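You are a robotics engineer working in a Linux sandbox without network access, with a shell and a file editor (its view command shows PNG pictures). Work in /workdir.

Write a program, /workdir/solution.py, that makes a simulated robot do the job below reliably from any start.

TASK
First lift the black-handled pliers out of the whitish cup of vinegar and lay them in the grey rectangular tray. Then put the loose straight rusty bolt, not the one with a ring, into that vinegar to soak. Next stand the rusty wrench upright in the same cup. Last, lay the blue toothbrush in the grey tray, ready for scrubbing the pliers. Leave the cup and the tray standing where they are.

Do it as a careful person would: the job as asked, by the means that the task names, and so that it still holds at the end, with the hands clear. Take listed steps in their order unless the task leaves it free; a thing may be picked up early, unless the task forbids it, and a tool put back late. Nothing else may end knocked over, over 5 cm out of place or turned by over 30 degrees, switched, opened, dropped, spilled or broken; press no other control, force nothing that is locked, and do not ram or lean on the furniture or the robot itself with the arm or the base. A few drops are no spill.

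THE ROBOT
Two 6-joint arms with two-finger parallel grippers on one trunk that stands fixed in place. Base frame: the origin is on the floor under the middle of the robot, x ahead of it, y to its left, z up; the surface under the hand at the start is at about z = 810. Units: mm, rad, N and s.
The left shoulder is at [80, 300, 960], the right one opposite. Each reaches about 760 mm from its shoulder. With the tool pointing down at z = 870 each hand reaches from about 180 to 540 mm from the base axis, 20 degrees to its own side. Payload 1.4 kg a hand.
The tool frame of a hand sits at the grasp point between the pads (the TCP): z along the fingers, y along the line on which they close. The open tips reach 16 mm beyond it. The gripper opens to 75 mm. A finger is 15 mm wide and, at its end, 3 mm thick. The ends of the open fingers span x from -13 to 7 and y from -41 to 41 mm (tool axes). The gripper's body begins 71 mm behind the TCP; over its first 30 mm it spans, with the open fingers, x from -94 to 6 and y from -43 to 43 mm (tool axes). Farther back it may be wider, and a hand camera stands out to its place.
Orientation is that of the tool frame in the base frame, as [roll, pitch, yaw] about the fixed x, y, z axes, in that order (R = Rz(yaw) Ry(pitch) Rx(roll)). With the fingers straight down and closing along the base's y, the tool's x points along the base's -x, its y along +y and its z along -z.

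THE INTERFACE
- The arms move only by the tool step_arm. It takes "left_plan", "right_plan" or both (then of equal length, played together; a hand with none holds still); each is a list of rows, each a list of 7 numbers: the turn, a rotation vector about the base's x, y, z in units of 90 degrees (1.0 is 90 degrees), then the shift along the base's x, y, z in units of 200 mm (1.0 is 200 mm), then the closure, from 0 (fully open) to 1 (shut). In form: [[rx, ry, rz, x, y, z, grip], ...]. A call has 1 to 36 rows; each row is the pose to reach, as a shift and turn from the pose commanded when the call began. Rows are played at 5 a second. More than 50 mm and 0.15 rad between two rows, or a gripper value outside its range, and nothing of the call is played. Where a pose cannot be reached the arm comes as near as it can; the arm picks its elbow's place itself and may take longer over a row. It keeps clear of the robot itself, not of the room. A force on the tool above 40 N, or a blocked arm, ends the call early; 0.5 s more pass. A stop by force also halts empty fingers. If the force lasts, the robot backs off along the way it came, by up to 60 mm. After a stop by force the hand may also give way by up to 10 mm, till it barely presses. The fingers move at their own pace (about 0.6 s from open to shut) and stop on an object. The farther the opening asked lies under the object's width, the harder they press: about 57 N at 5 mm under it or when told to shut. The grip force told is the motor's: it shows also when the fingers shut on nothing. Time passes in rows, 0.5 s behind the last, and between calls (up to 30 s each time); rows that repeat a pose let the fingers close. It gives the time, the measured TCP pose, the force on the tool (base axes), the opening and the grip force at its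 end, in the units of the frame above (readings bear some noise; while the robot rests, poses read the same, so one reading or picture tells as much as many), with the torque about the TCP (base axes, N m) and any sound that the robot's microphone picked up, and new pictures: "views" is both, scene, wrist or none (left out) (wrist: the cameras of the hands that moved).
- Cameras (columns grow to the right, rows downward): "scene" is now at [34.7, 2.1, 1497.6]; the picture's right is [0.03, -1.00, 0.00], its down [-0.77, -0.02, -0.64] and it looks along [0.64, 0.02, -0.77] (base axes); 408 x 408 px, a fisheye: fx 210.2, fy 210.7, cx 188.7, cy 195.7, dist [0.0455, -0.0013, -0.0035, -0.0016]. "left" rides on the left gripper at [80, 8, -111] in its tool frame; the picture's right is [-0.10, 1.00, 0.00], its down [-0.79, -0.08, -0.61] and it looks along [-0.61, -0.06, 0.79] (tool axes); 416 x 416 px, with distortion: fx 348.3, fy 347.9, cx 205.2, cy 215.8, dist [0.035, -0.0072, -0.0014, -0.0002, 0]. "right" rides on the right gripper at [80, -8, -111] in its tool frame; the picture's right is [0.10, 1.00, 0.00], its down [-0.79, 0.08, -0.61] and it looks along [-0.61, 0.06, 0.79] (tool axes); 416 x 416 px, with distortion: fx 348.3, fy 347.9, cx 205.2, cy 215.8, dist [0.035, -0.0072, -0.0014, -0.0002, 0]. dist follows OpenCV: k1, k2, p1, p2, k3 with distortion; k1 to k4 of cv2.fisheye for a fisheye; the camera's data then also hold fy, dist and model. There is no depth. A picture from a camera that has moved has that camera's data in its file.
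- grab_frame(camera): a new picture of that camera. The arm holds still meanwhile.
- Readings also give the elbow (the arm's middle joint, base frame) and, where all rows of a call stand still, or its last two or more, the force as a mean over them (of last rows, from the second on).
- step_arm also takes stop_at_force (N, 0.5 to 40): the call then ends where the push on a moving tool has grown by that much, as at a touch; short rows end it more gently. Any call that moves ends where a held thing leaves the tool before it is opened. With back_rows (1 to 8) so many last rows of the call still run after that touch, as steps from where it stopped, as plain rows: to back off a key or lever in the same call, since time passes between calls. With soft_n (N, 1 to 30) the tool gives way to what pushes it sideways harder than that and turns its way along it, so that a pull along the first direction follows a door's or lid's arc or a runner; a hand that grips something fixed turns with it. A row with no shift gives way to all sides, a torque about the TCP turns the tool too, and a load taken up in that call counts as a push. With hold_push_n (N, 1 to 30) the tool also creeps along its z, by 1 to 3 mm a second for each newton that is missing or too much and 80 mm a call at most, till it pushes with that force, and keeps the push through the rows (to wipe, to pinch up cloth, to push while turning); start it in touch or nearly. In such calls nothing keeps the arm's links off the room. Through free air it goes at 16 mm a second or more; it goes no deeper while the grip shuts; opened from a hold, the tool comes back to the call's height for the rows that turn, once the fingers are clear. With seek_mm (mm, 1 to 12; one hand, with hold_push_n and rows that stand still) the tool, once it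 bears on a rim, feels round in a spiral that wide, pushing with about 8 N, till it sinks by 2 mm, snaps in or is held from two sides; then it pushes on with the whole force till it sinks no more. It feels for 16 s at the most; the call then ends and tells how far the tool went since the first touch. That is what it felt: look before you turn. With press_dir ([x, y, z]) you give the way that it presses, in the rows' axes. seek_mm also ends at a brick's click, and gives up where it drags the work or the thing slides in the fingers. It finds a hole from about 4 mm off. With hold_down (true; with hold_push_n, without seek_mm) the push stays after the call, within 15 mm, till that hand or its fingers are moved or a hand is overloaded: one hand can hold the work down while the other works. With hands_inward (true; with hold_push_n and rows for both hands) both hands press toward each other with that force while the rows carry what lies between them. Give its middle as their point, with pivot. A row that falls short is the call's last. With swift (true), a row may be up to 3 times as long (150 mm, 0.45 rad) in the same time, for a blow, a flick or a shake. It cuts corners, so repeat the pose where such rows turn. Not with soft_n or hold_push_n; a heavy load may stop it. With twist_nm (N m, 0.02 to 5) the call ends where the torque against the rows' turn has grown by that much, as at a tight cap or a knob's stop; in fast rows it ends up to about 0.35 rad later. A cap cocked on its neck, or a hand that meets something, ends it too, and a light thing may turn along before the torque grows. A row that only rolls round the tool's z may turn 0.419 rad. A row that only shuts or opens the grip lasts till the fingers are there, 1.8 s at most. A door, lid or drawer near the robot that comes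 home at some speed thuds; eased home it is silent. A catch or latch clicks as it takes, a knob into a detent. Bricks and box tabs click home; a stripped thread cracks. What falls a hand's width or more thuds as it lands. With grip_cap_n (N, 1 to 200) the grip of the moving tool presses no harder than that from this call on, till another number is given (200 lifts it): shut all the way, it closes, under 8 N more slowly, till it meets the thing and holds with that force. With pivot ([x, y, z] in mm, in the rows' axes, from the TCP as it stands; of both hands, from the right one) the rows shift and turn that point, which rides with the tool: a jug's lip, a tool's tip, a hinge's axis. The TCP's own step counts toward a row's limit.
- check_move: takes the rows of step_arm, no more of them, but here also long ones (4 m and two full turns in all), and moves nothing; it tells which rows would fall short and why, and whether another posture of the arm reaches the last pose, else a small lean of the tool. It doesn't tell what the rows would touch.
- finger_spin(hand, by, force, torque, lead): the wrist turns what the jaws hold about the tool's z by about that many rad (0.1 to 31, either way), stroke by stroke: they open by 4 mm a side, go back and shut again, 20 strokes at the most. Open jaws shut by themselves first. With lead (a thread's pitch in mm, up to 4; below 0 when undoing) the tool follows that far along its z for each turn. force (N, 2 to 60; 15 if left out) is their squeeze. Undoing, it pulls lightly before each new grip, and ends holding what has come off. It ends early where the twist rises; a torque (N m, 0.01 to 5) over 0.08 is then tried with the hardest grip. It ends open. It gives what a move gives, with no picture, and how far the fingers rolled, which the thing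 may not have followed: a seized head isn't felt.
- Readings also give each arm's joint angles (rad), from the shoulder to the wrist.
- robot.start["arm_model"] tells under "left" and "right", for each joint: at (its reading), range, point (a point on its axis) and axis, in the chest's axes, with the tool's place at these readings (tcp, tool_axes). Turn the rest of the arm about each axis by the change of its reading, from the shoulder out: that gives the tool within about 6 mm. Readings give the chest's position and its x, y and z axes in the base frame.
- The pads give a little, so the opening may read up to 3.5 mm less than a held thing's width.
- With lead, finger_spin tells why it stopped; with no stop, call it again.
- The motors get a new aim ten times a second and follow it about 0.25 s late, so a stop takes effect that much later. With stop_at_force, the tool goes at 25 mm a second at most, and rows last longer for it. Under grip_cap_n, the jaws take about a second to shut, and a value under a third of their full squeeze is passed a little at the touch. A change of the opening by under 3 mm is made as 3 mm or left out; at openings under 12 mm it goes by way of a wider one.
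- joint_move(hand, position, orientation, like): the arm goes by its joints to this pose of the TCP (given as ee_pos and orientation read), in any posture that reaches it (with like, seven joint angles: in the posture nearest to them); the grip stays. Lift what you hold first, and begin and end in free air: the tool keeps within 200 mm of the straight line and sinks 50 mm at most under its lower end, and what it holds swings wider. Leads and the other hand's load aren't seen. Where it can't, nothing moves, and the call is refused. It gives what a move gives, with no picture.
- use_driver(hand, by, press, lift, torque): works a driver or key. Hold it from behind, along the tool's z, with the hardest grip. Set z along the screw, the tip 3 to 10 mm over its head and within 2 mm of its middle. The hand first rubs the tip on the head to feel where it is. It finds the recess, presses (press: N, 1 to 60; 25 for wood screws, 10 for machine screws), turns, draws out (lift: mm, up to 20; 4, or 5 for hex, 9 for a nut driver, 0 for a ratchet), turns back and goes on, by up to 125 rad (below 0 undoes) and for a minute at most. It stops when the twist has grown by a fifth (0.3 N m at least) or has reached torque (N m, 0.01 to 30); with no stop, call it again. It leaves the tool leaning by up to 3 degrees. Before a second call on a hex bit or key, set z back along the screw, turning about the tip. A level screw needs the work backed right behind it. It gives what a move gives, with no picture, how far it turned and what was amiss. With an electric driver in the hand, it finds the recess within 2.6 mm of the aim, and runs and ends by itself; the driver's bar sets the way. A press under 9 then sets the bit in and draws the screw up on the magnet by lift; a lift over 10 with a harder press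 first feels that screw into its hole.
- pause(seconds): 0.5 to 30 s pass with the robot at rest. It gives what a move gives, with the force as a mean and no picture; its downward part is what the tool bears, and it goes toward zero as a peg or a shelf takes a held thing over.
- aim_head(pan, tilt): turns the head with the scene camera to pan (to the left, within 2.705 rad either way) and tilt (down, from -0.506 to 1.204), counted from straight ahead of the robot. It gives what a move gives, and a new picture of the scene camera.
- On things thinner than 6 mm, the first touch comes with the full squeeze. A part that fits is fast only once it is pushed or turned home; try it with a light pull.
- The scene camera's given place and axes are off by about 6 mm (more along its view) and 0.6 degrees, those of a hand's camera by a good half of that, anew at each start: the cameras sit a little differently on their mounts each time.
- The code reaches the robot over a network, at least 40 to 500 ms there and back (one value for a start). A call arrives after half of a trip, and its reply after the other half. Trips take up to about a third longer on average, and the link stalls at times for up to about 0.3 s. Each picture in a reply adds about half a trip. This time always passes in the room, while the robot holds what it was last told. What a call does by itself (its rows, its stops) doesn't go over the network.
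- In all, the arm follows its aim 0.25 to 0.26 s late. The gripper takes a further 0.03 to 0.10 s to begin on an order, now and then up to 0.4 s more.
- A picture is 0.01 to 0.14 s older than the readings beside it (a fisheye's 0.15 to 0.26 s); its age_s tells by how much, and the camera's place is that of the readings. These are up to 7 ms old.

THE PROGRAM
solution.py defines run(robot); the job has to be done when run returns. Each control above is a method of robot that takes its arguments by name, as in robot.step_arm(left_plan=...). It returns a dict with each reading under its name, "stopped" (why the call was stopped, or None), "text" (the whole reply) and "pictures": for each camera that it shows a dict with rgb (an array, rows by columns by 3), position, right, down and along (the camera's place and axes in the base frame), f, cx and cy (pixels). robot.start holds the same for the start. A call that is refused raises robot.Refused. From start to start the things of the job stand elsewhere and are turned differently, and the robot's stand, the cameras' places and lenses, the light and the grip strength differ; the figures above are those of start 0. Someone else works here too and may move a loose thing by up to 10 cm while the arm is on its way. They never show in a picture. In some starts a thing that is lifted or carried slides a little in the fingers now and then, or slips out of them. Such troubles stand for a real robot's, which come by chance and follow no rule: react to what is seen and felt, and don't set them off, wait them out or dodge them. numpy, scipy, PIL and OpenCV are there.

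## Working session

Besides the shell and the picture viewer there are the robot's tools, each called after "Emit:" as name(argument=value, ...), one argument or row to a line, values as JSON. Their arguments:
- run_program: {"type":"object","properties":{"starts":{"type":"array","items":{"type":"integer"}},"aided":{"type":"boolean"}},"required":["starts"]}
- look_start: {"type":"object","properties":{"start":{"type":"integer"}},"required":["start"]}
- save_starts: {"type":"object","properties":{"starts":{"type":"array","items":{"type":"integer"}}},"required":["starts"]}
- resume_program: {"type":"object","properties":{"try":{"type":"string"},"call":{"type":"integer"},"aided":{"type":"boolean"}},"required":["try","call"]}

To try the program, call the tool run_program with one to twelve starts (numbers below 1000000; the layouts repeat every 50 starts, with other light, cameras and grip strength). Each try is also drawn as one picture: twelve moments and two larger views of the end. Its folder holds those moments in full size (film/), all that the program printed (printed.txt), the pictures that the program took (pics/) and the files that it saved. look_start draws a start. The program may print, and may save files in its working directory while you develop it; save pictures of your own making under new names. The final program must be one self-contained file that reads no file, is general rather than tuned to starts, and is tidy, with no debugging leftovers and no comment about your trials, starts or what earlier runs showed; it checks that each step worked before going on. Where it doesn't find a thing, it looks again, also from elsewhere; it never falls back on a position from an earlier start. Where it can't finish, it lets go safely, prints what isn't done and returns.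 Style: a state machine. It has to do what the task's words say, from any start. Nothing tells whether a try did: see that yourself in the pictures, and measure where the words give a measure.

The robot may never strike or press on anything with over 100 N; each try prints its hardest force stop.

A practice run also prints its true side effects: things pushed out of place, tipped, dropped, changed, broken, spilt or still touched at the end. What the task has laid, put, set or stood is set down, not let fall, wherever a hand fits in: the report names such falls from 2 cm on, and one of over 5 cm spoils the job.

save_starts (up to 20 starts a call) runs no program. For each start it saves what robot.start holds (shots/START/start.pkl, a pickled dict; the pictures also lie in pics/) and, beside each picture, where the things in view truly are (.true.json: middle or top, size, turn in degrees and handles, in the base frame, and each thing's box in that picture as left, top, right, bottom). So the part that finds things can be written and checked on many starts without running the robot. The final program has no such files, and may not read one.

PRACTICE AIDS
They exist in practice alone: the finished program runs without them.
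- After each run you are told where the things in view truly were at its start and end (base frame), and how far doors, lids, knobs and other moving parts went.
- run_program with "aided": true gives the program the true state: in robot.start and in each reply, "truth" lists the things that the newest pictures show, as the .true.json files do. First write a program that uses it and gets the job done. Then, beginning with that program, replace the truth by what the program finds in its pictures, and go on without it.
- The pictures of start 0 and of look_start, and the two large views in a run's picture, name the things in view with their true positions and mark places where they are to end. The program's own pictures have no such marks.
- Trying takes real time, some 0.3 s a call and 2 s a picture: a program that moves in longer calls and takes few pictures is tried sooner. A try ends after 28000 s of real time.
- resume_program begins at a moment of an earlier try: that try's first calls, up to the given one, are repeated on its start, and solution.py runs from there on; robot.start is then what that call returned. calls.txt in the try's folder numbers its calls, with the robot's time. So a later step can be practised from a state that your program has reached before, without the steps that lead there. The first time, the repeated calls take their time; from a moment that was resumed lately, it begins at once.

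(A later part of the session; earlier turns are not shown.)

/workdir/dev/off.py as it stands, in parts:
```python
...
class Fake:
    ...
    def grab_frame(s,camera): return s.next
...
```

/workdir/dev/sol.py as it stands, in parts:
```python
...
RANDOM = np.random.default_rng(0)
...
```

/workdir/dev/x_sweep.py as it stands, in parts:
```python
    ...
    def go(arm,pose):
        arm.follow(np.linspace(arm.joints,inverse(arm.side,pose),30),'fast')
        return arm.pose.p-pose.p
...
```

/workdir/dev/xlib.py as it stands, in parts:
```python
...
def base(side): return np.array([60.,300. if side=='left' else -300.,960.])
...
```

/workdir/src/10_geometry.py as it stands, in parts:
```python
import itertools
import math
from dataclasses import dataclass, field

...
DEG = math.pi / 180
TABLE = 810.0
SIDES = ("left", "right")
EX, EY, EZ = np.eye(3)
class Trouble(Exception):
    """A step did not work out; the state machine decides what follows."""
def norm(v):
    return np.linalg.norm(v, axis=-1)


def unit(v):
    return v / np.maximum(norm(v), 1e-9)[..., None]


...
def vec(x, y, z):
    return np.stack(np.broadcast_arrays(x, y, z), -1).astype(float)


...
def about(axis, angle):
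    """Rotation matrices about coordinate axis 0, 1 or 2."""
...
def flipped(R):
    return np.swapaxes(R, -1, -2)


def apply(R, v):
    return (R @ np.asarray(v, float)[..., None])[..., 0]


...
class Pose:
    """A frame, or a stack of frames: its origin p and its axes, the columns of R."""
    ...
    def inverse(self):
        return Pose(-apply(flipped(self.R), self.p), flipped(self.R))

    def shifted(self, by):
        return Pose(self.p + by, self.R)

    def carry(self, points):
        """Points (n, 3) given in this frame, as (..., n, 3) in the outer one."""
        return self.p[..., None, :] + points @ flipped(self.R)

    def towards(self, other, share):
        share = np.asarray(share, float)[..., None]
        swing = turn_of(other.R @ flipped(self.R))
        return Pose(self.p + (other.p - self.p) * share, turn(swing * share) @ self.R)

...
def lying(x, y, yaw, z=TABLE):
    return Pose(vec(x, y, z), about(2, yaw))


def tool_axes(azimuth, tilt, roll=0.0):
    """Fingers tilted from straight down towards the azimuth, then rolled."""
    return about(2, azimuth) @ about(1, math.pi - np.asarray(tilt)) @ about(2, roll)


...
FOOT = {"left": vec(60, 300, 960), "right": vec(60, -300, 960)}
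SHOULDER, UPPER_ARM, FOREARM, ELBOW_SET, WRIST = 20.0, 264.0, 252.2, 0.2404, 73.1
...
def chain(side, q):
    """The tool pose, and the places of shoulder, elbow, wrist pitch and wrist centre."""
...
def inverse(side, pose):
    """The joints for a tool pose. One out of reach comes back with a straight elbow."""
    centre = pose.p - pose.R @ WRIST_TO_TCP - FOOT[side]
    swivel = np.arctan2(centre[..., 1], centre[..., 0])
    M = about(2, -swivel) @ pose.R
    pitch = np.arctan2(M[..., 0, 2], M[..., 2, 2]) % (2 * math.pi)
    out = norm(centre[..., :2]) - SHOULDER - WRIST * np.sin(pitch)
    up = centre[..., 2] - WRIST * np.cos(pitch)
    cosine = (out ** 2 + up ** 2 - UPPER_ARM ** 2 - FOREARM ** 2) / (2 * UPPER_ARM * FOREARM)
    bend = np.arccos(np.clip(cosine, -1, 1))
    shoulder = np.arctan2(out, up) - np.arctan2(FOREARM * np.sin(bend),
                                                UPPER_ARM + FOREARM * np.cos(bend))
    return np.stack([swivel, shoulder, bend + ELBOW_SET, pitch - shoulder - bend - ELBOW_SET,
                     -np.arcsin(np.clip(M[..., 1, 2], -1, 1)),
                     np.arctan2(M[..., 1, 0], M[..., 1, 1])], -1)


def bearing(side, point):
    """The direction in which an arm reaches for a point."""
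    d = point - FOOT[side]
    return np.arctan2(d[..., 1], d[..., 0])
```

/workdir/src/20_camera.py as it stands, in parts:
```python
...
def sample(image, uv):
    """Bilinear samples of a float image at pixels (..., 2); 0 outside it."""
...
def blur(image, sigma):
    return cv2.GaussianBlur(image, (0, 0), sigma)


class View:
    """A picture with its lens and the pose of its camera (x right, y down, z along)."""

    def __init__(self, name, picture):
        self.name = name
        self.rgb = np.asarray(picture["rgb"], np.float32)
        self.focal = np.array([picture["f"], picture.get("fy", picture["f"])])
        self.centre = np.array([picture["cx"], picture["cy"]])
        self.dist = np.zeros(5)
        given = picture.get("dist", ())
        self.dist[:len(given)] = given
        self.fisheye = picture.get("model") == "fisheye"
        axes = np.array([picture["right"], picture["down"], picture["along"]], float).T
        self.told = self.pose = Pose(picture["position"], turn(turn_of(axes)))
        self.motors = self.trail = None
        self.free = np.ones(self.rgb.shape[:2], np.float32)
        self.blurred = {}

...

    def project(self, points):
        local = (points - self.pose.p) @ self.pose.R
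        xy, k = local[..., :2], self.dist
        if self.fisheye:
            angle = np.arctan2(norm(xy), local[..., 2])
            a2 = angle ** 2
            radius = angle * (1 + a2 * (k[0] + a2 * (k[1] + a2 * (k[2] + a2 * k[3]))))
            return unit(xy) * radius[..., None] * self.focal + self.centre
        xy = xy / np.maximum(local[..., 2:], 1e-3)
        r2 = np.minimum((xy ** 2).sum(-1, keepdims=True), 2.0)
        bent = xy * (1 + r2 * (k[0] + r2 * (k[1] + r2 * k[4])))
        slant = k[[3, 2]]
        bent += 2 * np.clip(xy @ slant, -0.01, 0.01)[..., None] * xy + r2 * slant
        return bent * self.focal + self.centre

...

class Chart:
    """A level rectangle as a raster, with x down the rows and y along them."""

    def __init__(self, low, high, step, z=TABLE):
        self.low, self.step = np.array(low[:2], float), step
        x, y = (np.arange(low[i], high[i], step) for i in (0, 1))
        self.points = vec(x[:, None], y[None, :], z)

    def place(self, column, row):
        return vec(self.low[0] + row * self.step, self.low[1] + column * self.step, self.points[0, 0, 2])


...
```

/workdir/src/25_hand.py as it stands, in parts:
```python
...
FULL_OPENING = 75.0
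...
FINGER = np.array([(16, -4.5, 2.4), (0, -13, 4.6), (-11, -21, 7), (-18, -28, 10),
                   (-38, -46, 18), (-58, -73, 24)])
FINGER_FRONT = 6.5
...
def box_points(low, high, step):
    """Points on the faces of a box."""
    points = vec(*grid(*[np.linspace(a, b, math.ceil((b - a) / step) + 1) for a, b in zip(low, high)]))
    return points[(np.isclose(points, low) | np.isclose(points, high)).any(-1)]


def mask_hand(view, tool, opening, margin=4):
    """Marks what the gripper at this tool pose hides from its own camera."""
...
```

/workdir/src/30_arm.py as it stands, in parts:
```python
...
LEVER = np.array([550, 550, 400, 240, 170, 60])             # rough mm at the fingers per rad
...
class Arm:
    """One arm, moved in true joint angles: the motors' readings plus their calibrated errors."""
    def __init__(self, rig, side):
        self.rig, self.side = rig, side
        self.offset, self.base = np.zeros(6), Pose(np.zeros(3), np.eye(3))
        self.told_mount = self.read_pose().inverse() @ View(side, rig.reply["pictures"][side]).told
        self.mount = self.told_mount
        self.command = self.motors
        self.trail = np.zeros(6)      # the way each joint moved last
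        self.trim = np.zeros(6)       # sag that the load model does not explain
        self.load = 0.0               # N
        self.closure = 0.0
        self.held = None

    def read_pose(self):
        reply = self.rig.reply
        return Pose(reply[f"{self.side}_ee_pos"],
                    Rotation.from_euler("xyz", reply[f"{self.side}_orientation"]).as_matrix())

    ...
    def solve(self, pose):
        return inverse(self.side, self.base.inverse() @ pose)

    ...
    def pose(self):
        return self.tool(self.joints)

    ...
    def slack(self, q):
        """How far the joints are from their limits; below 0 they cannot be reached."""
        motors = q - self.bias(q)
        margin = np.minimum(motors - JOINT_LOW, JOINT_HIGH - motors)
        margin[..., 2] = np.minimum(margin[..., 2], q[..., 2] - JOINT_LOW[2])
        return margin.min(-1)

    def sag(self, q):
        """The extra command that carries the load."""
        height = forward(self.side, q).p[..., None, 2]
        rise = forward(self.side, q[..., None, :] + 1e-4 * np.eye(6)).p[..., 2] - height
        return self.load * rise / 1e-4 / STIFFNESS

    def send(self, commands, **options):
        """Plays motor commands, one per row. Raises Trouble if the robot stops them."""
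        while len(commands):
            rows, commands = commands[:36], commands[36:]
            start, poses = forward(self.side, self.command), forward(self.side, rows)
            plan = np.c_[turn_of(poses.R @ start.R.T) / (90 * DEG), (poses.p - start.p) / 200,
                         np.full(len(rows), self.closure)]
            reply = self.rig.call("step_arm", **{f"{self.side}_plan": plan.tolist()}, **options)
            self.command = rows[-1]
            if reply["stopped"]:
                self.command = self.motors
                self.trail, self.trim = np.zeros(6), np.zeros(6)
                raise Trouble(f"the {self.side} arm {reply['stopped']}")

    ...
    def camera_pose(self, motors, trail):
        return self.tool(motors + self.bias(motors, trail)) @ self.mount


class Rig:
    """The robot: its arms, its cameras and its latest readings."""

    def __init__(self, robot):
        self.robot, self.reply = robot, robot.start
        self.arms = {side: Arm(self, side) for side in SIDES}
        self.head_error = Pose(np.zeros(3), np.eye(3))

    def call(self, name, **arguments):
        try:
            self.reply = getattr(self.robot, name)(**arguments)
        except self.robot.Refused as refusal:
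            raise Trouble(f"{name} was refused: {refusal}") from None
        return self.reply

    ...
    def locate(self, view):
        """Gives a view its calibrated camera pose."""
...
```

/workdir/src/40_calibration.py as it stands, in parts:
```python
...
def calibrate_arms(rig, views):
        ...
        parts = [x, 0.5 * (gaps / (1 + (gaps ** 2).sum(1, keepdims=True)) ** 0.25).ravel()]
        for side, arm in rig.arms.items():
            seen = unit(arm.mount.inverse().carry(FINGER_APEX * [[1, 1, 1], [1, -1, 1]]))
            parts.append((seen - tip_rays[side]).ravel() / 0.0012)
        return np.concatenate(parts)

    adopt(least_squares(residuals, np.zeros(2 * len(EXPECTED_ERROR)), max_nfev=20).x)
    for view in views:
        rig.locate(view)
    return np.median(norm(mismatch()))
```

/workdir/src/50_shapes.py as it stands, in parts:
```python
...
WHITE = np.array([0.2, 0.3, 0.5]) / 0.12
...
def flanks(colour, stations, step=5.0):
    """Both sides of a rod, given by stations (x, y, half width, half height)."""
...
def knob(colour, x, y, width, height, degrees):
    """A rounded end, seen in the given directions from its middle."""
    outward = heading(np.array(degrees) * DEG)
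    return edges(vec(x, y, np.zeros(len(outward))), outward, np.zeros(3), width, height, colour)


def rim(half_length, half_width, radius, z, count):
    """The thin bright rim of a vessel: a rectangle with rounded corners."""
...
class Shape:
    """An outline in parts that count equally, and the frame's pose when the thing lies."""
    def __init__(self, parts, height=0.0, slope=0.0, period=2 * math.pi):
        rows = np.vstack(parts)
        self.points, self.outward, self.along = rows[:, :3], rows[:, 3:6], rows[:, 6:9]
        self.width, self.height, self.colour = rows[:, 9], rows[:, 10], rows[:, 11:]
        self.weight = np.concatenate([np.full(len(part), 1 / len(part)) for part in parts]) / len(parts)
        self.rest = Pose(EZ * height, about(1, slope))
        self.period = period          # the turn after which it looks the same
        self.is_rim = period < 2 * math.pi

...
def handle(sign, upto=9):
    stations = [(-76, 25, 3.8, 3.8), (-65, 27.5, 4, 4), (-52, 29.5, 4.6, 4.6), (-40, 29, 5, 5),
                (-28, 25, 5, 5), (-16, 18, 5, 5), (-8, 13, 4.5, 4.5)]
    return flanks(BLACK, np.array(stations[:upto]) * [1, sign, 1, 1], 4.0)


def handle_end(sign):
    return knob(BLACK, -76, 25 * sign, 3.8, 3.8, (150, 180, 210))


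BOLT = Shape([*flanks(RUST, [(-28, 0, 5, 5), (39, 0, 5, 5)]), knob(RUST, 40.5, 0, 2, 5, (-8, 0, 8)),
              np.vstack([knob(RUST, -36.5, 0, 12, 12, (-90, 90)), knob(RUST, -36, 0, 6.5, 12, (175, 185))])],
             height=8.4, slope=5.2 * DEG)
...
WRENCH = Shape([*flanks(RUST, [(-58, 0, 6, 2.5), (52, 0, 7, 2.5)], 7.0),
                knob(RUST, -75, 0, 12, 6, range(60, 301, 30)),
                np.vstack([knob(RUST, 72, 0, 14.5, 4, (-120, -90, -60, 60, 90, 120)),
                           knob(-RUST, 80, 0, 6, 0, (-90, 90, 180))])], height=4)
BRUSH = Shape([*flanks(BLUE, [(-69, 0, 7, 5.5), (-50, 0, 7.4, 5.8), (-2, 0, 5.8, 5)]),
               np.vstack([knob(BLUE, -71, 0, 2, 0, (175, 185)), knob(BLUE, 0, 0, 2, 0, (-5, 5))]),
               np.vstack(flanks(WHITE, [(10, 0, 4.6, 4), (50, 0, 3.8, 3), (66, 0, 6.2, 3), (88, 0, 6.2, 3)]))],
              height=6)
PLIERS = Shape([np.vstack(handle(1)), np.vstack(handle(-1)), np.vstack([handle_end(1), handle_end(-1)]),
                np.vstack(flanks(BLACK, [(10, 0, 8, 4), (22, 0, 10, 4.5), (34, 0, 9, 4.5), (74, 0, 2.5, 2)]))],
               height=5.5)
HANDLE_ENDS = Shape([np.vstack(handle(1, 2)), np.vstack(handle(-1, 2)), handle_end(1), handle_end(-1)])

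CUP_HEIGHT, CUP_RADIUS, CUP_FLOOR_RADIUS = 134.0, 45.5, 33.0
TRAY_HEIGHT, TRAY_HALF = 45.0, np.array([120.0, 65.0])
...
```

```bash
cd /workdir; python3 - <<'E'
p='/workdir/src/10_geometry.py'; s=open(p).read()
s=s.replace('''"""The joints for a tool pose. One out of reach comes back with a straight elbow."""''','''"""The joints for a tool pose. One out of reach comes back with an overstretched elbow."""''')
s=s.replace('''    return np.stack([swivel, shoulder, bend + ELBOW_SET, pitch''','''    beyond = np.maximum(cosine - 1, 0)
    return np.stack([swivel, shoulder, bend + ELBOW_SET - beyond, pitch''')
s=s.replace("import itertools\n","import itertools\n").replace("from dataclasses import dataclass, field","from dataclasses import dataclass")
open(p,'w').write(s)
p='/workdir/src/20_camera.py'; s=open(p).read()
a=s.index("    def project"); b=s.index("class Chart")
s=s[:a]+'''    def pixels(self, local):
        xy, k = local[..., :2] / np.maximum(local[..., 2:], 1e-3), self.dist
        r2 = np.minimum((xy ** 2).sum(-1, keepdims=True), 2.0)
        bent = xy * (1 + r2 * (k[0] + r2 * (k[1] + r2 * k[4])))
        slant = k[[3, 2]]
        bent += 2 * np.clip(xy @ slant, -0.01, 0.01)[..., None] * xy + r2 * slant
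        return bent * self.focal + self.centre

    def project(self, points):
        return self.pixels((points - self.pose.p) @ self.pose.R)

    def local_rays(self, uv):
        K = np.array([[self.focal[0], 0, self.centre[0]], [0, self.focal[1], self.centre[1]], [0, 0, 1]])
        xy = cv2.undistortPoints(np.asarray(uv, float).reshape(-1, 1, 2), K, self.dist)
        return unit(vec(xy[:, 0, 0], xy[:, 0, 1], 1.0))

    def sees(self, points):
        """Whether points fall into the part of the picture that the gripper leaves free."""
        return sample(self.free, self.project(points)) > 0.99


'''+s[b:]
s=s.replace('''        self.fisheye = picture.get("model") == "fisheye"\n''','')
s=s.replace('"""A picture with its lens and the pose of its camera (x right, y down, z along)."""','"""A hand camera\'s picture, with its lens and its pose (x right, y down, z along)."""')
open(p,'w').write(s)

p='/workdir/src/25_hand.py'; s=open(p).read()
s=s.rstrip()+'''


def finger_points(opening):
    """Points along the edges of both fingers, from the ends to the roots."""
    z = np.arange(16, -57, -6.0)
    back, thickness = (np.interp(-z, -FINGER[:, 0], FINGER[:, i]) for i in (1, 2))
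    edges = [(FINGER_FRONT, 0), (FINGER_FRONT, thickness), (back, 0.6 * thickness)]
    return np.stack([vec(x, sign * (opening / 2 + y), z) for x, y in edges for sign in (1, -1)], 1).reshape(-1, 3)


def balls(points, radius):
    return np.c_[points, np.broadcast_to(radius, len(points))]


# The gripper's body, its motor, and the camera on its bracket.
PALM = np.vstack([balls(box_points((-84, -36, -92), (-4, 36, -70), 20), 11),
                  balls(vec(-44, 0, [-115, -140, -167]), 33),
                  balls(vec([15, 38, 58], 0, [-100, -108, -112]), 18),
                  balls(vec(80, [-8, 8], -118), 26)])


'''
open(p,'w').write(s)

p='/workdir/src/30_arm.py'; s=open(p).read()
a=s.index("class Rig")
s=s[:a].rstrip()+'''

    def links(self, q):
        """Balls that fill the upper arm, the forearm and the wrist."""
        knots = chain(self.side, q)[1] @ self.base.R.T + self.base.p
        share = np.linspace(0.2, 1, 5)[:, None]
        centres = np.concatenate([knots[..., i, None, :] * (1 - share) + knots[..., i + 1, None, :] * share
                                  for i in range(3)], -2)
        return centres, np.full(centres.shape[-2], 40.0)

    def look(self):
        view = View(self.side, self.rig.robot.grab_frame(camera=self.side)["pictures"][self.side])
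        view.motors, view.trail = inverse(self.side, view.told @ self.told_mount.inverse()), self.trail
        view.pose = self.camera_pose(view.motors, view.trail)
        mask_hand(view, view.pose @ self.mount.inverse(), self.opening)
        return view


class Rig:
    """The robot: its arms and its latest readings."""

    def __init__(self, robot):
        self.robot, self.reply = robot, robot.start
        self.arms = {side: Arm(self, side) for side in SIDES}

    def step(self, **arguments):
        try:
            self.reply = self.robot.step_arm(**arguments)
        except self.robot.Refused as refusal:
            raise Trouble(f"a move was refused: {refusal}") from None
        return self.reply

    def other(self, arm):
        return next(a for a in self.arms.values() if a is not arm)


'''
s=s.replace('self.rig.call("step_arm", **{f"{self.side}_plan": plan.tolist()}, **options)','self.rig.step(**{f"{self.side}_plan": plan.tolist()}, **options)')
s=s.replace('''        self.told_mount = self.read_pose().inverse() @ View(side, rig.reply["pictures"][side]).told
        self.mount = self.told_mount
''','''        self.lens = View(side, rig.reply["pictures"][side])
        self.mount = self.told_mount = self.read_pose().inverse() @ self.lens.told
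        mask_hand(self.lens, self.read_pose(), FULL_OPENING, margin=14)
''')
s=s.replace("        self.held = None\n","        self.held = None              # the item in the fingers\n        self.hold = None              # its pose in the tool frame\n")
s=s.replace("        self.load = 0.0               # N\n","")
s=s.replace("return self.load * rise","return (self.held.weight if self.held else 0) * rise")
open(p,'w').write(s)

p='/workdir/src/40_calibration.py'; s=open(p).read()
s=s.replace("        rig.locate(view)\n","        view.pose = rig.arms[view.name].camera_pose(view.motors, view.trail)\n")
open(p,'w').write(s)

p='/workdir/src/50_shapes.py'; s=open(p).read()
s=s.replace("        self.rest = Pose(EZ","""        radius = np.maximum(np.minimum(self.width, self.height), 1)
        centres = self.points + self.outward * np.maximum(self.width - radius, 0)[:, None]
        self.solid = balls(centres, radius)[np.unique(np.rint(centres / 5), axis=0, return_index=True)[1]]
        self.rest = Pose(EZ""")
s=s.replace("""np.vstack(flanks(WHITE, [(10, 0, 4.6, 4), (50, 0, 3.8, 3), (66, 0, 6.2, 3), (88, 0, 6.2, 3)]))],""","""np.vstack([*flanks(WHITE, [(10, 0, 4.6, 4), (50, 0, 3.8, 3), (66, 0, 6.2, 3), (88, 0, 6.2, 3)]),
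                          knob(WHITE, 89, 0, 6, 3, (-40, 0, 40)), knob(WHITE, -88, 0, 7, 5, range(90, 271, 45))])],""")
s=s.replace("HANDLE_ENDS = Shape([np.vstack(handle(1, 2)), np.vstack(handle(-1, 2)), handle_end(1), handle_end(-1)])","HANDLES = Shape([np.vstack(handle(sign, upto)) for sign in (1, -1) for upto in (2, 5)]\n                + [handle_end(1), handle_end(-1)])")
s=s.rstrip()+'''


@dataclass(eq=False)
class Item:
    """A thing to be moved. A grip is (x from, x to, width there, flip, cost); see grasp()."""
    name: str
    shape: Shape
    goal: str
    weight: float      # N
    grips: tuple
    sure: float        # the match from which it counts as found


THE_PLIERS = Item("pliers", PLIERS, "tray", 1.5, ((14, 22, 19, 0, 0), (14, 22, 19, math.pi, 0)), 0.6)
THE_BOLT = Item("bolt", BOLT, "cup", 0.5, ((-25, -23, 10, math.pi, 0), (31, 34, 10, 0, 3)), 0.78)
THE_WRENCH = Item("wrench", WRENCH, "cup", 0.8, ((46, 49, 14, 0, 0), (-55, -53, 12, math.pi, 2)), 0.65)
THE_BRUSH = Item("toothbrush", BRUSH, "tray", 0.2, ((-25, -8, 13, 0, 0), (-25, -8, 13, math.pi, 0)), 0.55)
ITEMS = (THE_PLIERS, THE_BOLT, THE_WRENCH, THE_BRUSH)


'''
open(p,'w').write(s)
E
cat > src/60_room.py <<'E'
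# ---------------------------------------------------------------- the room

CUP_FLOOR, TRAY_FLOOR = TABLE + 4, TABLE + 2.5


def wall_gap(outside, above):
    """The distance from a thin upright wall, of points so far outside it and above its rim."""
    return np.hypot(outside, np.maximum(above, 0))


def outside_cup(cup, points):
    share = np.clip((points[..., 2] - TABLE) / CUP_HEIGHT, 0, 1)
    return norm(points[..., :2] - cup.p[:2]) - (CUP_FLOOR_RADIUS + share * (CUP_RADIUS - 1.5 - CUP_FLOOR_RADIUS))


def outside_tray(tray, points):
    corner = np.abs((points - tray.p) @ tray.R[:, :2]) - (TRAY_HALF - 2 - 18)
    taper = 5 * np.clip(1 - (points[..., 2] - TABLE) / TRAY_HEIGHT, 0, 1)
    return norm(np.maximum(corner, 0)) + np.minimum(corner.max(-1), 0) - 18 + taper


def joined(*solids):
    """Several (centres, radii) as one."""
    shape = np.broadcast_shapes(*[centres.shape[:-2] for centres, _ in solids])
    return (np.concatenate([np.broadcast_to(c, shape + c.shape[-2:]) for c, _ in solids], -2),
            np.concatenate([radii for _, radii in solids]))


def placed(solid, pose):
    return pose.carry(solid[:, :3]), solid[:, 3]


def hand_solid(tool, opening):
    return placed(np.vstack([balls(finger_points(opening), 0), PALM]), tool)


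def lowest(solid):
    return (solid[0][..., 2] - solid[1]).min(-1)


def between(first, second):
    """The gap between a stack of solids and a single one."""
    (centres, radii), (others, their_radii) = first, second
    gaps = (cdist(centres.reshape(-1, 3), others) - their_radii).min(1)
    return (gaps.reshape(centres.shape[:-1]) - radii).min(-1)


class Room:
    """What is known of the things on the table."""

    def __init__(self):
        self.cup = self.tray = None
        self.other_cups = []
        self.places = {}
        self.chart = Chart((200, -700), (900, 700), 4.0)
        self.clutter = np.zeros(self.chart.points.shape[:2], np.float32)

    def map_clutter(self, views):
        """Marks where the table is unseen or not bare: a hole, a thing, its edge."""
        tones = []
        for view in views:
            seen = view.sees(self.chart.points)
            tone = sample(view.tones(2.0), view.project(self.chart.points)).mean(-1)
            tones.append(np.ma.masked_array(tone - np.percentile(tone[seen], 75) if seen.any() else tone, ~seen))
        dark = np.ma.median(np.ma.stack(tones), axis=0).filled(-1) < -0.4
        self.clutter = blur(dark.astype(np.float32), 4)

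    def clutter_at(self, points):
        return 1 - sample(1 - self.clutter, (points[..., 1::-1] - self.chart.low[::-1]) / self.chart.step)

    def gap(self, solid, ignoring=()):
        """How far a solid is from everything that stands or lies on the table."""
        centres, radii = solid
        gaps = [np.full(centres.shape[:-1], 200.0)]
        height = centres[..., 2] - TABLE
        if self.cup:
            gaps.append(wall_gap(outside_cup(self.cup, centres), height - CUP_HEIGHT) - 1.5)
        if self.tray:
            gaps.append(wall_gap(outside_tray(self.tray, centres), height - TRAY_HEIGHT) - 1)
        gaps += [wall_gap(np.maximum(outside_cup(cup, centres), 0), height - CUP_HEIGHT) - 10
                 for cup in self.other_cups]
        gap = (np.min(gaps, 0) - radii).min(-1)
        things = [placed(item.shape.solid, place) for item, place in self.places.items() if item not in ignoring]
        return np.minimum(gap, between(solid, joined(*things))) if things else gap

    def in_cup(self, place):
        return outside_cup(self.cup, place.p) < 0 and abs(place.R[2, 0]) > 0.5

    def in_tray(self, item, place):
        return outside_tray(self.tray, placed(item.shape.solid, place)[0]).max() < 4

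    def floor_under(self, point):
        return TRAY_FLOOR if self.tray and outside_tray(self.tray, point) < 0 else TABLE


E
cat > src/70_planning.py <<'E'
# ---------------------------------------------------------------- planning
# Every plan is the minimum of a cost over a few parameters. A cost of IMPOSSIBLE or more
# means that a joint limit or a needed gap is not kept.

IMPOSSIBLE = 1000.0
PAD = 0.5            # tool x of the middle of the pads' ends
HANDLE_GRIP = -65.0  # where along the pliers the fingers take the handles


def minimise(cost, bounds, size=160, rounds=10):
    """Evolves random parameters within bounds. Returns the least cost and its parameters."""
    low, high = np.array(bounds, float).T
    trials = RANDOM.uniform(low, high, (4 * size, len(low)))
    costs = cost(*trials.T)
    for _ in range(rounds):
        best = np.argsort(costs)[:size // 8]
        a, b, c = trials[RANDOM.choice(best, (3, size))]
        new = np.clip(a + 0.6 * (b - c) + RANDOM.normal(0, 0.015, a.shape) * (high - low), low, high)
        trials, costs = np.vstack([trials[best], new]), np.r_[costs[best], cost(*new.T)]
    return costs.min(), trials[costs.argmin()]


def shortfall(value, need, wish, weight):
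    """No cost from the wished value up, the weight at the needed one, IMPOSSIBLE below that."""
    lack = np.maximum(wish - value, 0) / (wish - need)
    return np.where(lack > 1, IMPOSSIBLE * lack, weight * lack ** 2)


def reach_cost(arm, *tools):
    return shortfall(np.min([arm.slack(arm.solve(tool)) for tool in tools], 0), 0.03, 0.25, 4)


def backed(tool, distance):
    return tool.shifted(-distance * tool.R[..., 2])


def raised(pose, height):
    return pose.shifted(vec(0, 0, height))


def arm_solid(arm, q, opening=None):
    """Hand, load and links of an arm at the joints q."""
    tool = arm.tool(q)
    load = [placed(arm.held.shape.solid, tool @ arm.hold)] if arm.held else []
    return joined(hand_solid(tool, arm.opening if opening is None else opening), arm.links(q), *load)


def free_gap(room, arm, q):
    """The gap that an arm on its way keeps from the table, the things and the other arm."""
    solid, other = arm_solid(arm, q), arm.rig.other(arm)
    centres, radii = arm_solid(other, other.joints)
    return np.min([room.gap(solid), lowest(solid) - TABLE,
                   between(solid, (centres[::4], radii[::4] + 25))], 0)


def hand_cost(room, tool, opening, ignoring, need=3.0):
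    """The cost of a hand's nearness to things, where only its fingertips may touch the table."""
    return (shortfall(room.gap(hand_solid(tool, opening), ignoring), need, need + 12, 6)
            + shortfall(lowest(placed(PALM, tool)) - TABLE, 6, 25, 4))


def plan_path(room, arm, goal):
    """A joint path to a goal, bowed as far as it takes to keep clear of everything."""
    start = arm.joints
    count = int(np.abs((goal - start) * LEVER).max() / 30) + 8
    t = np.linspace(0, 1, count)
    bows = np.stack([np.sin(math.pi * t ** 0.6), np.sin(math.pi * (1 - t) ** 0.6)], -1)
    straight = np.linspace(start, goal, count)
    ends = free_gap(room, arm, straight[[0, -1]])
    allowed = np.minimum(np.minimum(ends[0] + 150 * t, ends[1] + 150 * (1 - t)) - 2, 25)

    def bowed(swivel, *bends):
        shoulder, elbow = (np.stack(bends[i::2], -1) @ bows.T for i in (0, 1))
        swing = swivel[:, None] * np.sin(math.pi * t)
        return straight + np.stack([swing, shoulder, elbow, -shoulder - elbow, 0 * swing, 0 * swing], -1)

    def cost(*parameters):
        paths = bowed(*parameters)
        return (shortfall((free_gap(room, arm, paths) - allowed).min(-1), -12, 0, 30)
                + shortfall(arm.slack(paths[:, 1:-1]).min(-1), -0.06, 0, 5) + 10 * norm(np.array(parameters).T) ** 2)

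    if cost(*np.zeros((5, 1)))[0] < 1:
        return straight
    least, best = minimise(cost, [(-0.3, 0.3)] + [(-0.6, 0.2), (-0.5, 0.5)] * 2, size=32, rounds=6)
    if least >= IMPOSSIBLE:
        raise Trouble(f"the {arm.side} arm has no clear way")
    return bowed(*best[:, None])[0]


def plan_escape(room, arm, wish):
    """The end of a straight move that takes the hand and its load away from all it is near."""
    here = arm.pose

    def end(x, y, z, tip):
        return Pose(here.p + vec(x, y, z), here.R @ about(1, tip))

    def cost(x, y, z, tip):
        q = arm.solve(here.towards(end(x, y, z, tip)[:, None], np.linspace(0.08, 1, 9)))
        gaps = free_gap(room, arm, q)
        return (shortfall(gaps[:, -1], 0.4 * wish, wish, 60) + (np.maximum(4 - gaps, 0) ** 2).sum(-1)
                + shortfall(arm.slack(q[:, 3:]).min(-1), -0.03, 0.15, 4)
                + z / 60 + (x ** 2 + y ** 2) / 30 ** 2 + (tip / 0.2) ** 2)

    return end(*minimise(cost, [(-70, 70), (-70, 70), (10, 200), (-0.4, 0.4)], size=64, rounds=8)[1])


def plan_view(room, arm, points, distance=260, steepness=60 * DEG, across=None, keep_off=None):
    """A tool pose from which an arm's camera sees the points, if it can across the given plane."""
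    centre = points.mean(0)
    aim = np.array([0, -0.27, 1])
    straighten = about(0, -math.atan2(-aim[1], aim[2]))
    joints = arm.joints

    def camera(azimuth, dip, span, roll):
        R = about(2, azimuth) @ about(1, math.pi / 2 + dip) @ about(2, math.pi / 2 + roll)
        return Pose(centre - span[..., None] * R[..., 2], R @ straighten)

    def cost(azimuth, dip, span, roll):
        eye = camera(azimuth, dip, span, roll)
        q = arm.solve(eye @ arm.mount.inverse())
        seen = sample(arm.lens.free, arm.lens.pixels(eye.inverse().carry(points))).mean(-1)
        sight = centre + unit(eye.p - centre)[:, None] * np.arange(70, 200, 10)[:, None], np.zeros(13)
        other = arm.rig.other(arm)
        hidden = np.minimum(room.gap(sight, ITEMS), between(sight, hand_solid(other.pose, other.opening)))
        total = (shortfall(arm.slack(q), 0.03, 0.2, 2) + shortfall(free_gap(room, arm, q), 20, 45, 4)
                 + 25 * (1 - seen) + ((span - distance) / 70) ** 2 + ((dip - steepness) / (14 * DEG)) ** 2
                 + 5 * np.clip(1 - hidden / 20, 0, 1) + 0.3 * norm(q - joints))
        if across is not None:
            total += 12 * (1 - (unit(eye.p - centre) @ across) ** 2)
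        if keep_off is not None:
            total += shortfall(between(arm_solid(arm, q), keep_off), 30, 70, 4)
        return total

    facing = bearing(arm.side, centre)
    least, best = minimise(cost, [(facing - 1.6, facing + 1.6), (10 * DEG, 89 * DEG), (190, 560), (-2.2, 2.2)])
    if least >= IMPOSSIBLE:
        raise Trouble(f"the {arm.side} hand cannot get a view")
    return camera(*best) @ arm.mount.inverse()


def grasp(item, place, grip, station, pitch, lean):
    """The tool pose that takes a lying item, and the item's pose in the tool frame.

    The fingers close across the item at x = station, their ends on the floor. They are pitched
    along the item and lean across it; the camera is on the item's -x side unless flipped.
    """
    _, _, width, flip, _ = grip
    axes = tool_axes(flip, pitch)
    R = about(2, place.yaw) @ about(0, lean) @ axes
    point = place.p + np.asarray(station)[..., None] * place.R[..., 0]
    floor = place.p[..., 2] - item.shape.rest.p[2]
    drop = -(R[..., 2, :] @ finger_points(width)[:18].T).min(-1)
    pad = vec(PAD, 0, np.maximum((floor + drop + PAD * R[..., 2, 0] - point[..., 2]) / -R[..., 2, 2], 0))
    turned = flipped(axes) @ item.shape.rest.R
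    return Pose(point - apply(R, pad), R), Pose(pad - np.asarray(station)[..., None] * turned[..., 0], turned)


def grasp_cost(room, arm, item, place, grip, station, pitch, lean):
    tool, hold = grasp(item, place, grip, station, pitch, lean)
    depth = hold.p[..., 2] + station * hold.R[..., 2, 0]
    return (grip[4] + reach_cost(arm, tool, backed(tool, 75), raised(tool, 50))
            + hand_cost(room, tool, grip[2] + 22, [item]) + shortfall(-depth, -17, -12, 12)
            + (pitch / (25 * DEG)) ** 2 + (lean / (12 * DEG)) ** 2)


def resting(item, hold, level, roll, slope, floor):
    """The tool pose at which a held item, rolled and sloped from a level pose, meets the floor."""
    thing = level @ Pose(np.zeros(3), about(1, slope) @ about(0, roll) @ item.shape.rest.R)
    tool = thing @ hold.inverse()
    low = lowest(joined(placed(item.shape.solid, thing), (tool.carry(finger_points(24)[:18]), np.zeros(18))))
    return raised(tool, floor - low)


class IntoTray:
    """Ways of laying an item in the tray."""

    def __init__(self, room, item):
        self.room, self.item = room, item
        self.bounds = [(-35, 35), (-45, 45), (0, 2), (-0.4, 0.4), (-0.8, 0.8), (-0.2, 0.2), (0, 12)]

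    def tool(self, arm, hold, x, y, reverse, yaw, roll, slope, height):
        level = self.room.tray @ lying(x, y, yaw + math.pi * (reverse > 1), 0)
        return resting(self.item, hold, level, roll, slope, TRAY_FLOOR + height)

    def entry(self, tool, hold):
        return raised(tool, TRAY_HEIGHT + 30)

    def cost(self, arm, hold, opening, x, y, reverse, yaw, roll, slope, height):
        room, tool = self.room, self.tool(arm, hold, x, y, reverse, yaw, roll, slope, height)
        centres, radii = placed(self.item.shape.solid, tool @ hold)
        inside = -(outside_tray(room.tray, centres) + radii).max(-1)
        total = (reach_cost(arm, tool, self.entry(tool, hold)) + shortfall(inside, 3, 13, 8)
                 + hand_cost(room, tool, opening + 10, [THE_PLIERS, self.item])
                 + (roll / (15 * DEG)) ** 2 + (slope / (5 * DEG)) ** 2 + height / 3)
        if self.item is THE_PLIERS:
            return total + np.maximum(16 - y * np.sign(room.tray.R[:, 1] @ (room.tray.p - FOOT["right"])), 0) / 6
        if THE_PLIERS in room.places:
            others, their_radii = placed(PLIERS.solid, room.places[THE_PLIERS])
            beside = between((centres * [1, 1, 0], radii), (others * [1, 1, 0], their_radii))
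            total += np.clip(6 - beside, 0, 12) * 0.7
        return total


class IntoCup:
    """Ways of lowering an item, free end first, into the cup."""

    def __init__(self, room, item, blocked=()):
        self.room, self.item, self.blocked = room, item, blocked
        self.stands = item is THE_WRENCH
        self.bounds = [(-0.9, 0.9), (-0.45, 0.45), (-0.2, 0.2), (-24, 24), (-24, 24), (0, 14 if self.stands else 90)]

    def foot(self, hold):
        """The direction of the item's free end, and that end, in the tool frame."""
        axis = hold.R[..., 0] * np.sign((hold.R[..., 0] * (hold.p - vec(0, 0, 10))).sum(-1))[..., None]
        return axis, hold.p + axis * (self.item.shape.solid[:, 0] + self.item.shape.solid[:, 3]).max()

    def tool(self, arm, hold, swing, lean, roll, x, y, height):
        axis, foot = self.foot(hold)
        tilt = math.pi / 2 - np.arctan2(axis[..., 2], axis[..., 0]) + lean
        R = tool_axes(bearing(arm.side, self.room.cup.p) + swing, tilt, roll)
        return Pose(self.room.cup.p + vec(x, y, CUP_FLOOR - TABLE + height) - apply(R, foot), R)

    def entry(self, tool, hold):
        foot = tool.p + apply(tool.R, self.foot(hold)[1])
        return raised(tool, TABLE + CUP_HEIGHT + 22 - foot[..., 2])

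    def cost(self, arm, hold, opening, swing, lean, roll, x, y, height):
        room, tool = self.room, self.tool(arm, hold, swing, lean, roll, x, y, height)
        solid = centres, radii = placed(self.item.shape.solid, tool @ hold)
        low = centres[..., 2] < TABLE + CUP_HEIGHT + 5
        inside = np.where(low, -outside_cup(room.cup, centres) - radii, 30).min(-1)
        total = (reach_cost(arm, tool, self.entry(tool, hold)) + (swing / 0.5) ** 2
                 + hand_cost(room, tool, opening + 22, [self.item, THE_BOLT], need=4))
        if not self.stands:
            return total + shortfall(inside, 5, 16, 6) + height / 5
        offset, up = vec(x, y, 0), -apply(tool.R, self.foot(hold)[0])
        total += (shortfall(inside, 2, 6, 3) + height / 3 + ((norm(offset) - 15) / 7) ** 2
                  + (norm(up[..., :2] - 0.1 * unit(offset)[..., :2]) / 0.08) ** 2)
        if THE_BOLT in room.places:
            total += np.maximum(7 - between(solid, placed(BOLT.solid, room.places[THE_BOLT])), 0)
        return total + sum(np.maximum(20 - norm(offset[..., :2] - spot), 0) for spot in self.blocked)


class OntoTable:
    """Ways of laying an item on bare table, handy for the arm that is nearest to its goal."""

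    def __init__(self, room, item):
        self.room, self.item = room, item
        goal = room.tray if item.goal == "tray" else room.cup
        self.next_foot = min(FOOT.values(), key=lambda foot: norm(foot - goal.p))
        self.bounds = [(300, 520), (-420, 420), (-math.pi, math.pi), (-0.4, 0.4), (-0.15, 0.15)]

    def tool(self, arm, hold, x, y, yaw, roll, slope):
        return resting(self.item, hold, lying(x, y, yaw), roll, slope, TABLE)

    def entry(self, tool, hold):
        return raised(tool, 50)

    def spot_cost(self, thing):
        solid = placed(self.item.shape.solid, thing)
        return (shortfall(self.room.gap(solid, [self.item]), 20, 70, 10) + 40 * self.room.clutter_at(solid[0]).max(-1)
                + (np.maximum(norm((thing.p - self.next_foot)[..., :2]) - 400, 0) / 25) ** 2)

    def cost(self, arm, hold, opening, x, y, yaw, roll, slope):
        tool = self.tool(arm, hold, x, y, yaw, roll, slope)
        return (reach_cost(arm, tool, self.entry(tool, hold)) + self.spot_cost(tool @ hold)
                + hand_cost(self.room, tool, opening + 12, [self.item], need=10)
                + (roll / (12 * DEG)) ** 2 + (slope / (5 * DEG)) ** 2)


def plan_grasp(room, arms, item, way):
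    """The cheapest arm, grip and (station, pitch, lean) from which the way can be gone, or None."""
    place, plans = room.places[item], []
    for arm, grip in itertools.product(arms, item.grips):
        bounds = [grip[:2], (-30 * DEG, 45 * DEG), (-35 * DEG, 35 * DEG)]

        def taking(*how):
            return grasp_cost(room, arm, item, place, grip, *how)

        def both(*how):
            hold = grasp(item, place, grip, *how[:3])[1]
            return taking(*how[:3]) + way.cost(arm, hold, grip[2], *how[3:])

        if minimise(taking, bounds, size=48, rounds=4)[0] < IMPOSSIBLE:
            cost, how = minimise(both, bounds + way.bounds, rounds=14)
            plans.append((cost, arm, grip, how[:3]))
    best = min(plans, key=lambda plan: plan[0], default=[IMPOSSIBLE])
    return best[1:] if best[0] < IMPOSSIBLE else None


def plan_release(arm, way):
    """The tool pose at which the held item is to be let go."""
    least, how = minimise(lambda *how: way.cost(arm, arm.hold, arm.opening, *how), way.bounds, rounds=14)
    if least >= IMPOSSIBLE:
        raise Trouble(f"the {arm.held.name} cannot be set down as held")
    return way.tool(arm, arm.hold, *how)


def handle_grasp(place, behind, swing, tilt):
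    """The tool pose that takes both handles of the standing pliers, with the fingers on the rim."""
    across = place.R[:, 1]
    R = tool_axes(math.atan2(across[1], across[0]) + math.pi * (behind - 0.5) + swing, tilt)
    point = place.p + HANDLE_GRIP * place.R[:, 0]
    tool = Pose(point - apply(R, vec(-3, 0, 3)), R)
    return raised(tool, TABLE + CUP_HEIGHT - (tool.p + apply(R, vec(FINGER_FRONT, 0, 0)))[..., 2])


def plan_handle_grasp(room, arms):
    """The best arm and (behind, swing, tilt) for drawing the pliers out of the cup."""
    place, plans = room.places[THE_PLIERS], []
    for arm, behind in itertools.product(arms, (0, 1)):
        def cost(swing, tilt, back, tip):
            tool = handle_grasp(place, behind, swing, tilt)
            up = Pose(raised(backed(tool, back), 160).p, tool.R @ about(1, -tip))
            body = placed(PALM, tool)
            return (reach_cost(arm, tool, raised(tool, 45), up) + shortfall(room.gap(body, [THE_PLIERS]), 3, 15, 4)
                    + shortfall(lowest(body) - TABLE, 6, 25, 4)
                    + (swing / (5 * DEG)) ** 2 + ((tilt - 80 * DEG) / (8 * DEG)) ** 2 + (back / 15) ** 2 + (tip / 0.2) ** 2)

        least, how = minimise(cost, [(-0.35, 0.35), (55 * DEG, 90 * DEG), (0, 35), (0, 0.3)], size=64)
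        plans.append((least, arm, (behind, *how[:2])))
    least, arm, how = min(plans, key=lambda plan: plan[0])
    if least >= IMPOSSIBLE:
        raise Trouble("the pliers' handles are out of reach")
    return arm, how


def plan_laying_arc(room, arm):
    """Tool poses that set the nose of the hanging pliers on bare table and swing them down flat."""
    way, nose = OntoTable(room, THE_PLIERS), vec(79, 0, 0)
    face_up = about(0, math.pi * (arm.hold.R[2, 2] > 0))
    slopes = np.linspace(66, 4, 12) * DEG

    def arc(x, y, yaw):
        R = about(2, yaw)[..., None, :, :] @ about(1, slopes) @ face_up
        return Pose(vec(x, y, TABLE + 2)[..., None, :] - R @ nose, R)

    def cost(x, y, yaw):
        things = arc(x, y, yaw)[:, [0, 4, 8, 11]]
        tools = things @ arm.hold.inverse()
        return (reach_cost(arm, raised(tools[:, 0], 45), *tools[:, 0], *[]) if False else
                reach_cost(arm, raised(tools[:, 0], 45), tools[:, 1], tools[:, 2], tools[:, 3])
                + way.spot_cost(things[:, 3]) + hand_cost(room, tools, FULL_OPENING, [THE_PLIERS], need=10).max(-1)
                + norm(things.p[:, 0] - arm.pose.p) / 200)

    least, how = minimise(cost, [(230, 480), (-420, 420), (math.pi - 1.7, math.pi + 1.7)], size=96)
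    if least >= IMPOSSIBLE:
        raise Trouble("there is no room to lay the pliers down")
    return arc(*how) @ arm.hold.inverse()


E
python3 - <<'E'
p='/workdir/src/70_planning.py'; s=open(p).read()
s=s.replace("""(reach_cost(arm, raised(tools[:, 0], 45), *tools[:, 0], *[]) if False else
                reach_cost(""","(reach_cost(")
open(p,'w').write(s)
E
```

```text
(no output)
```

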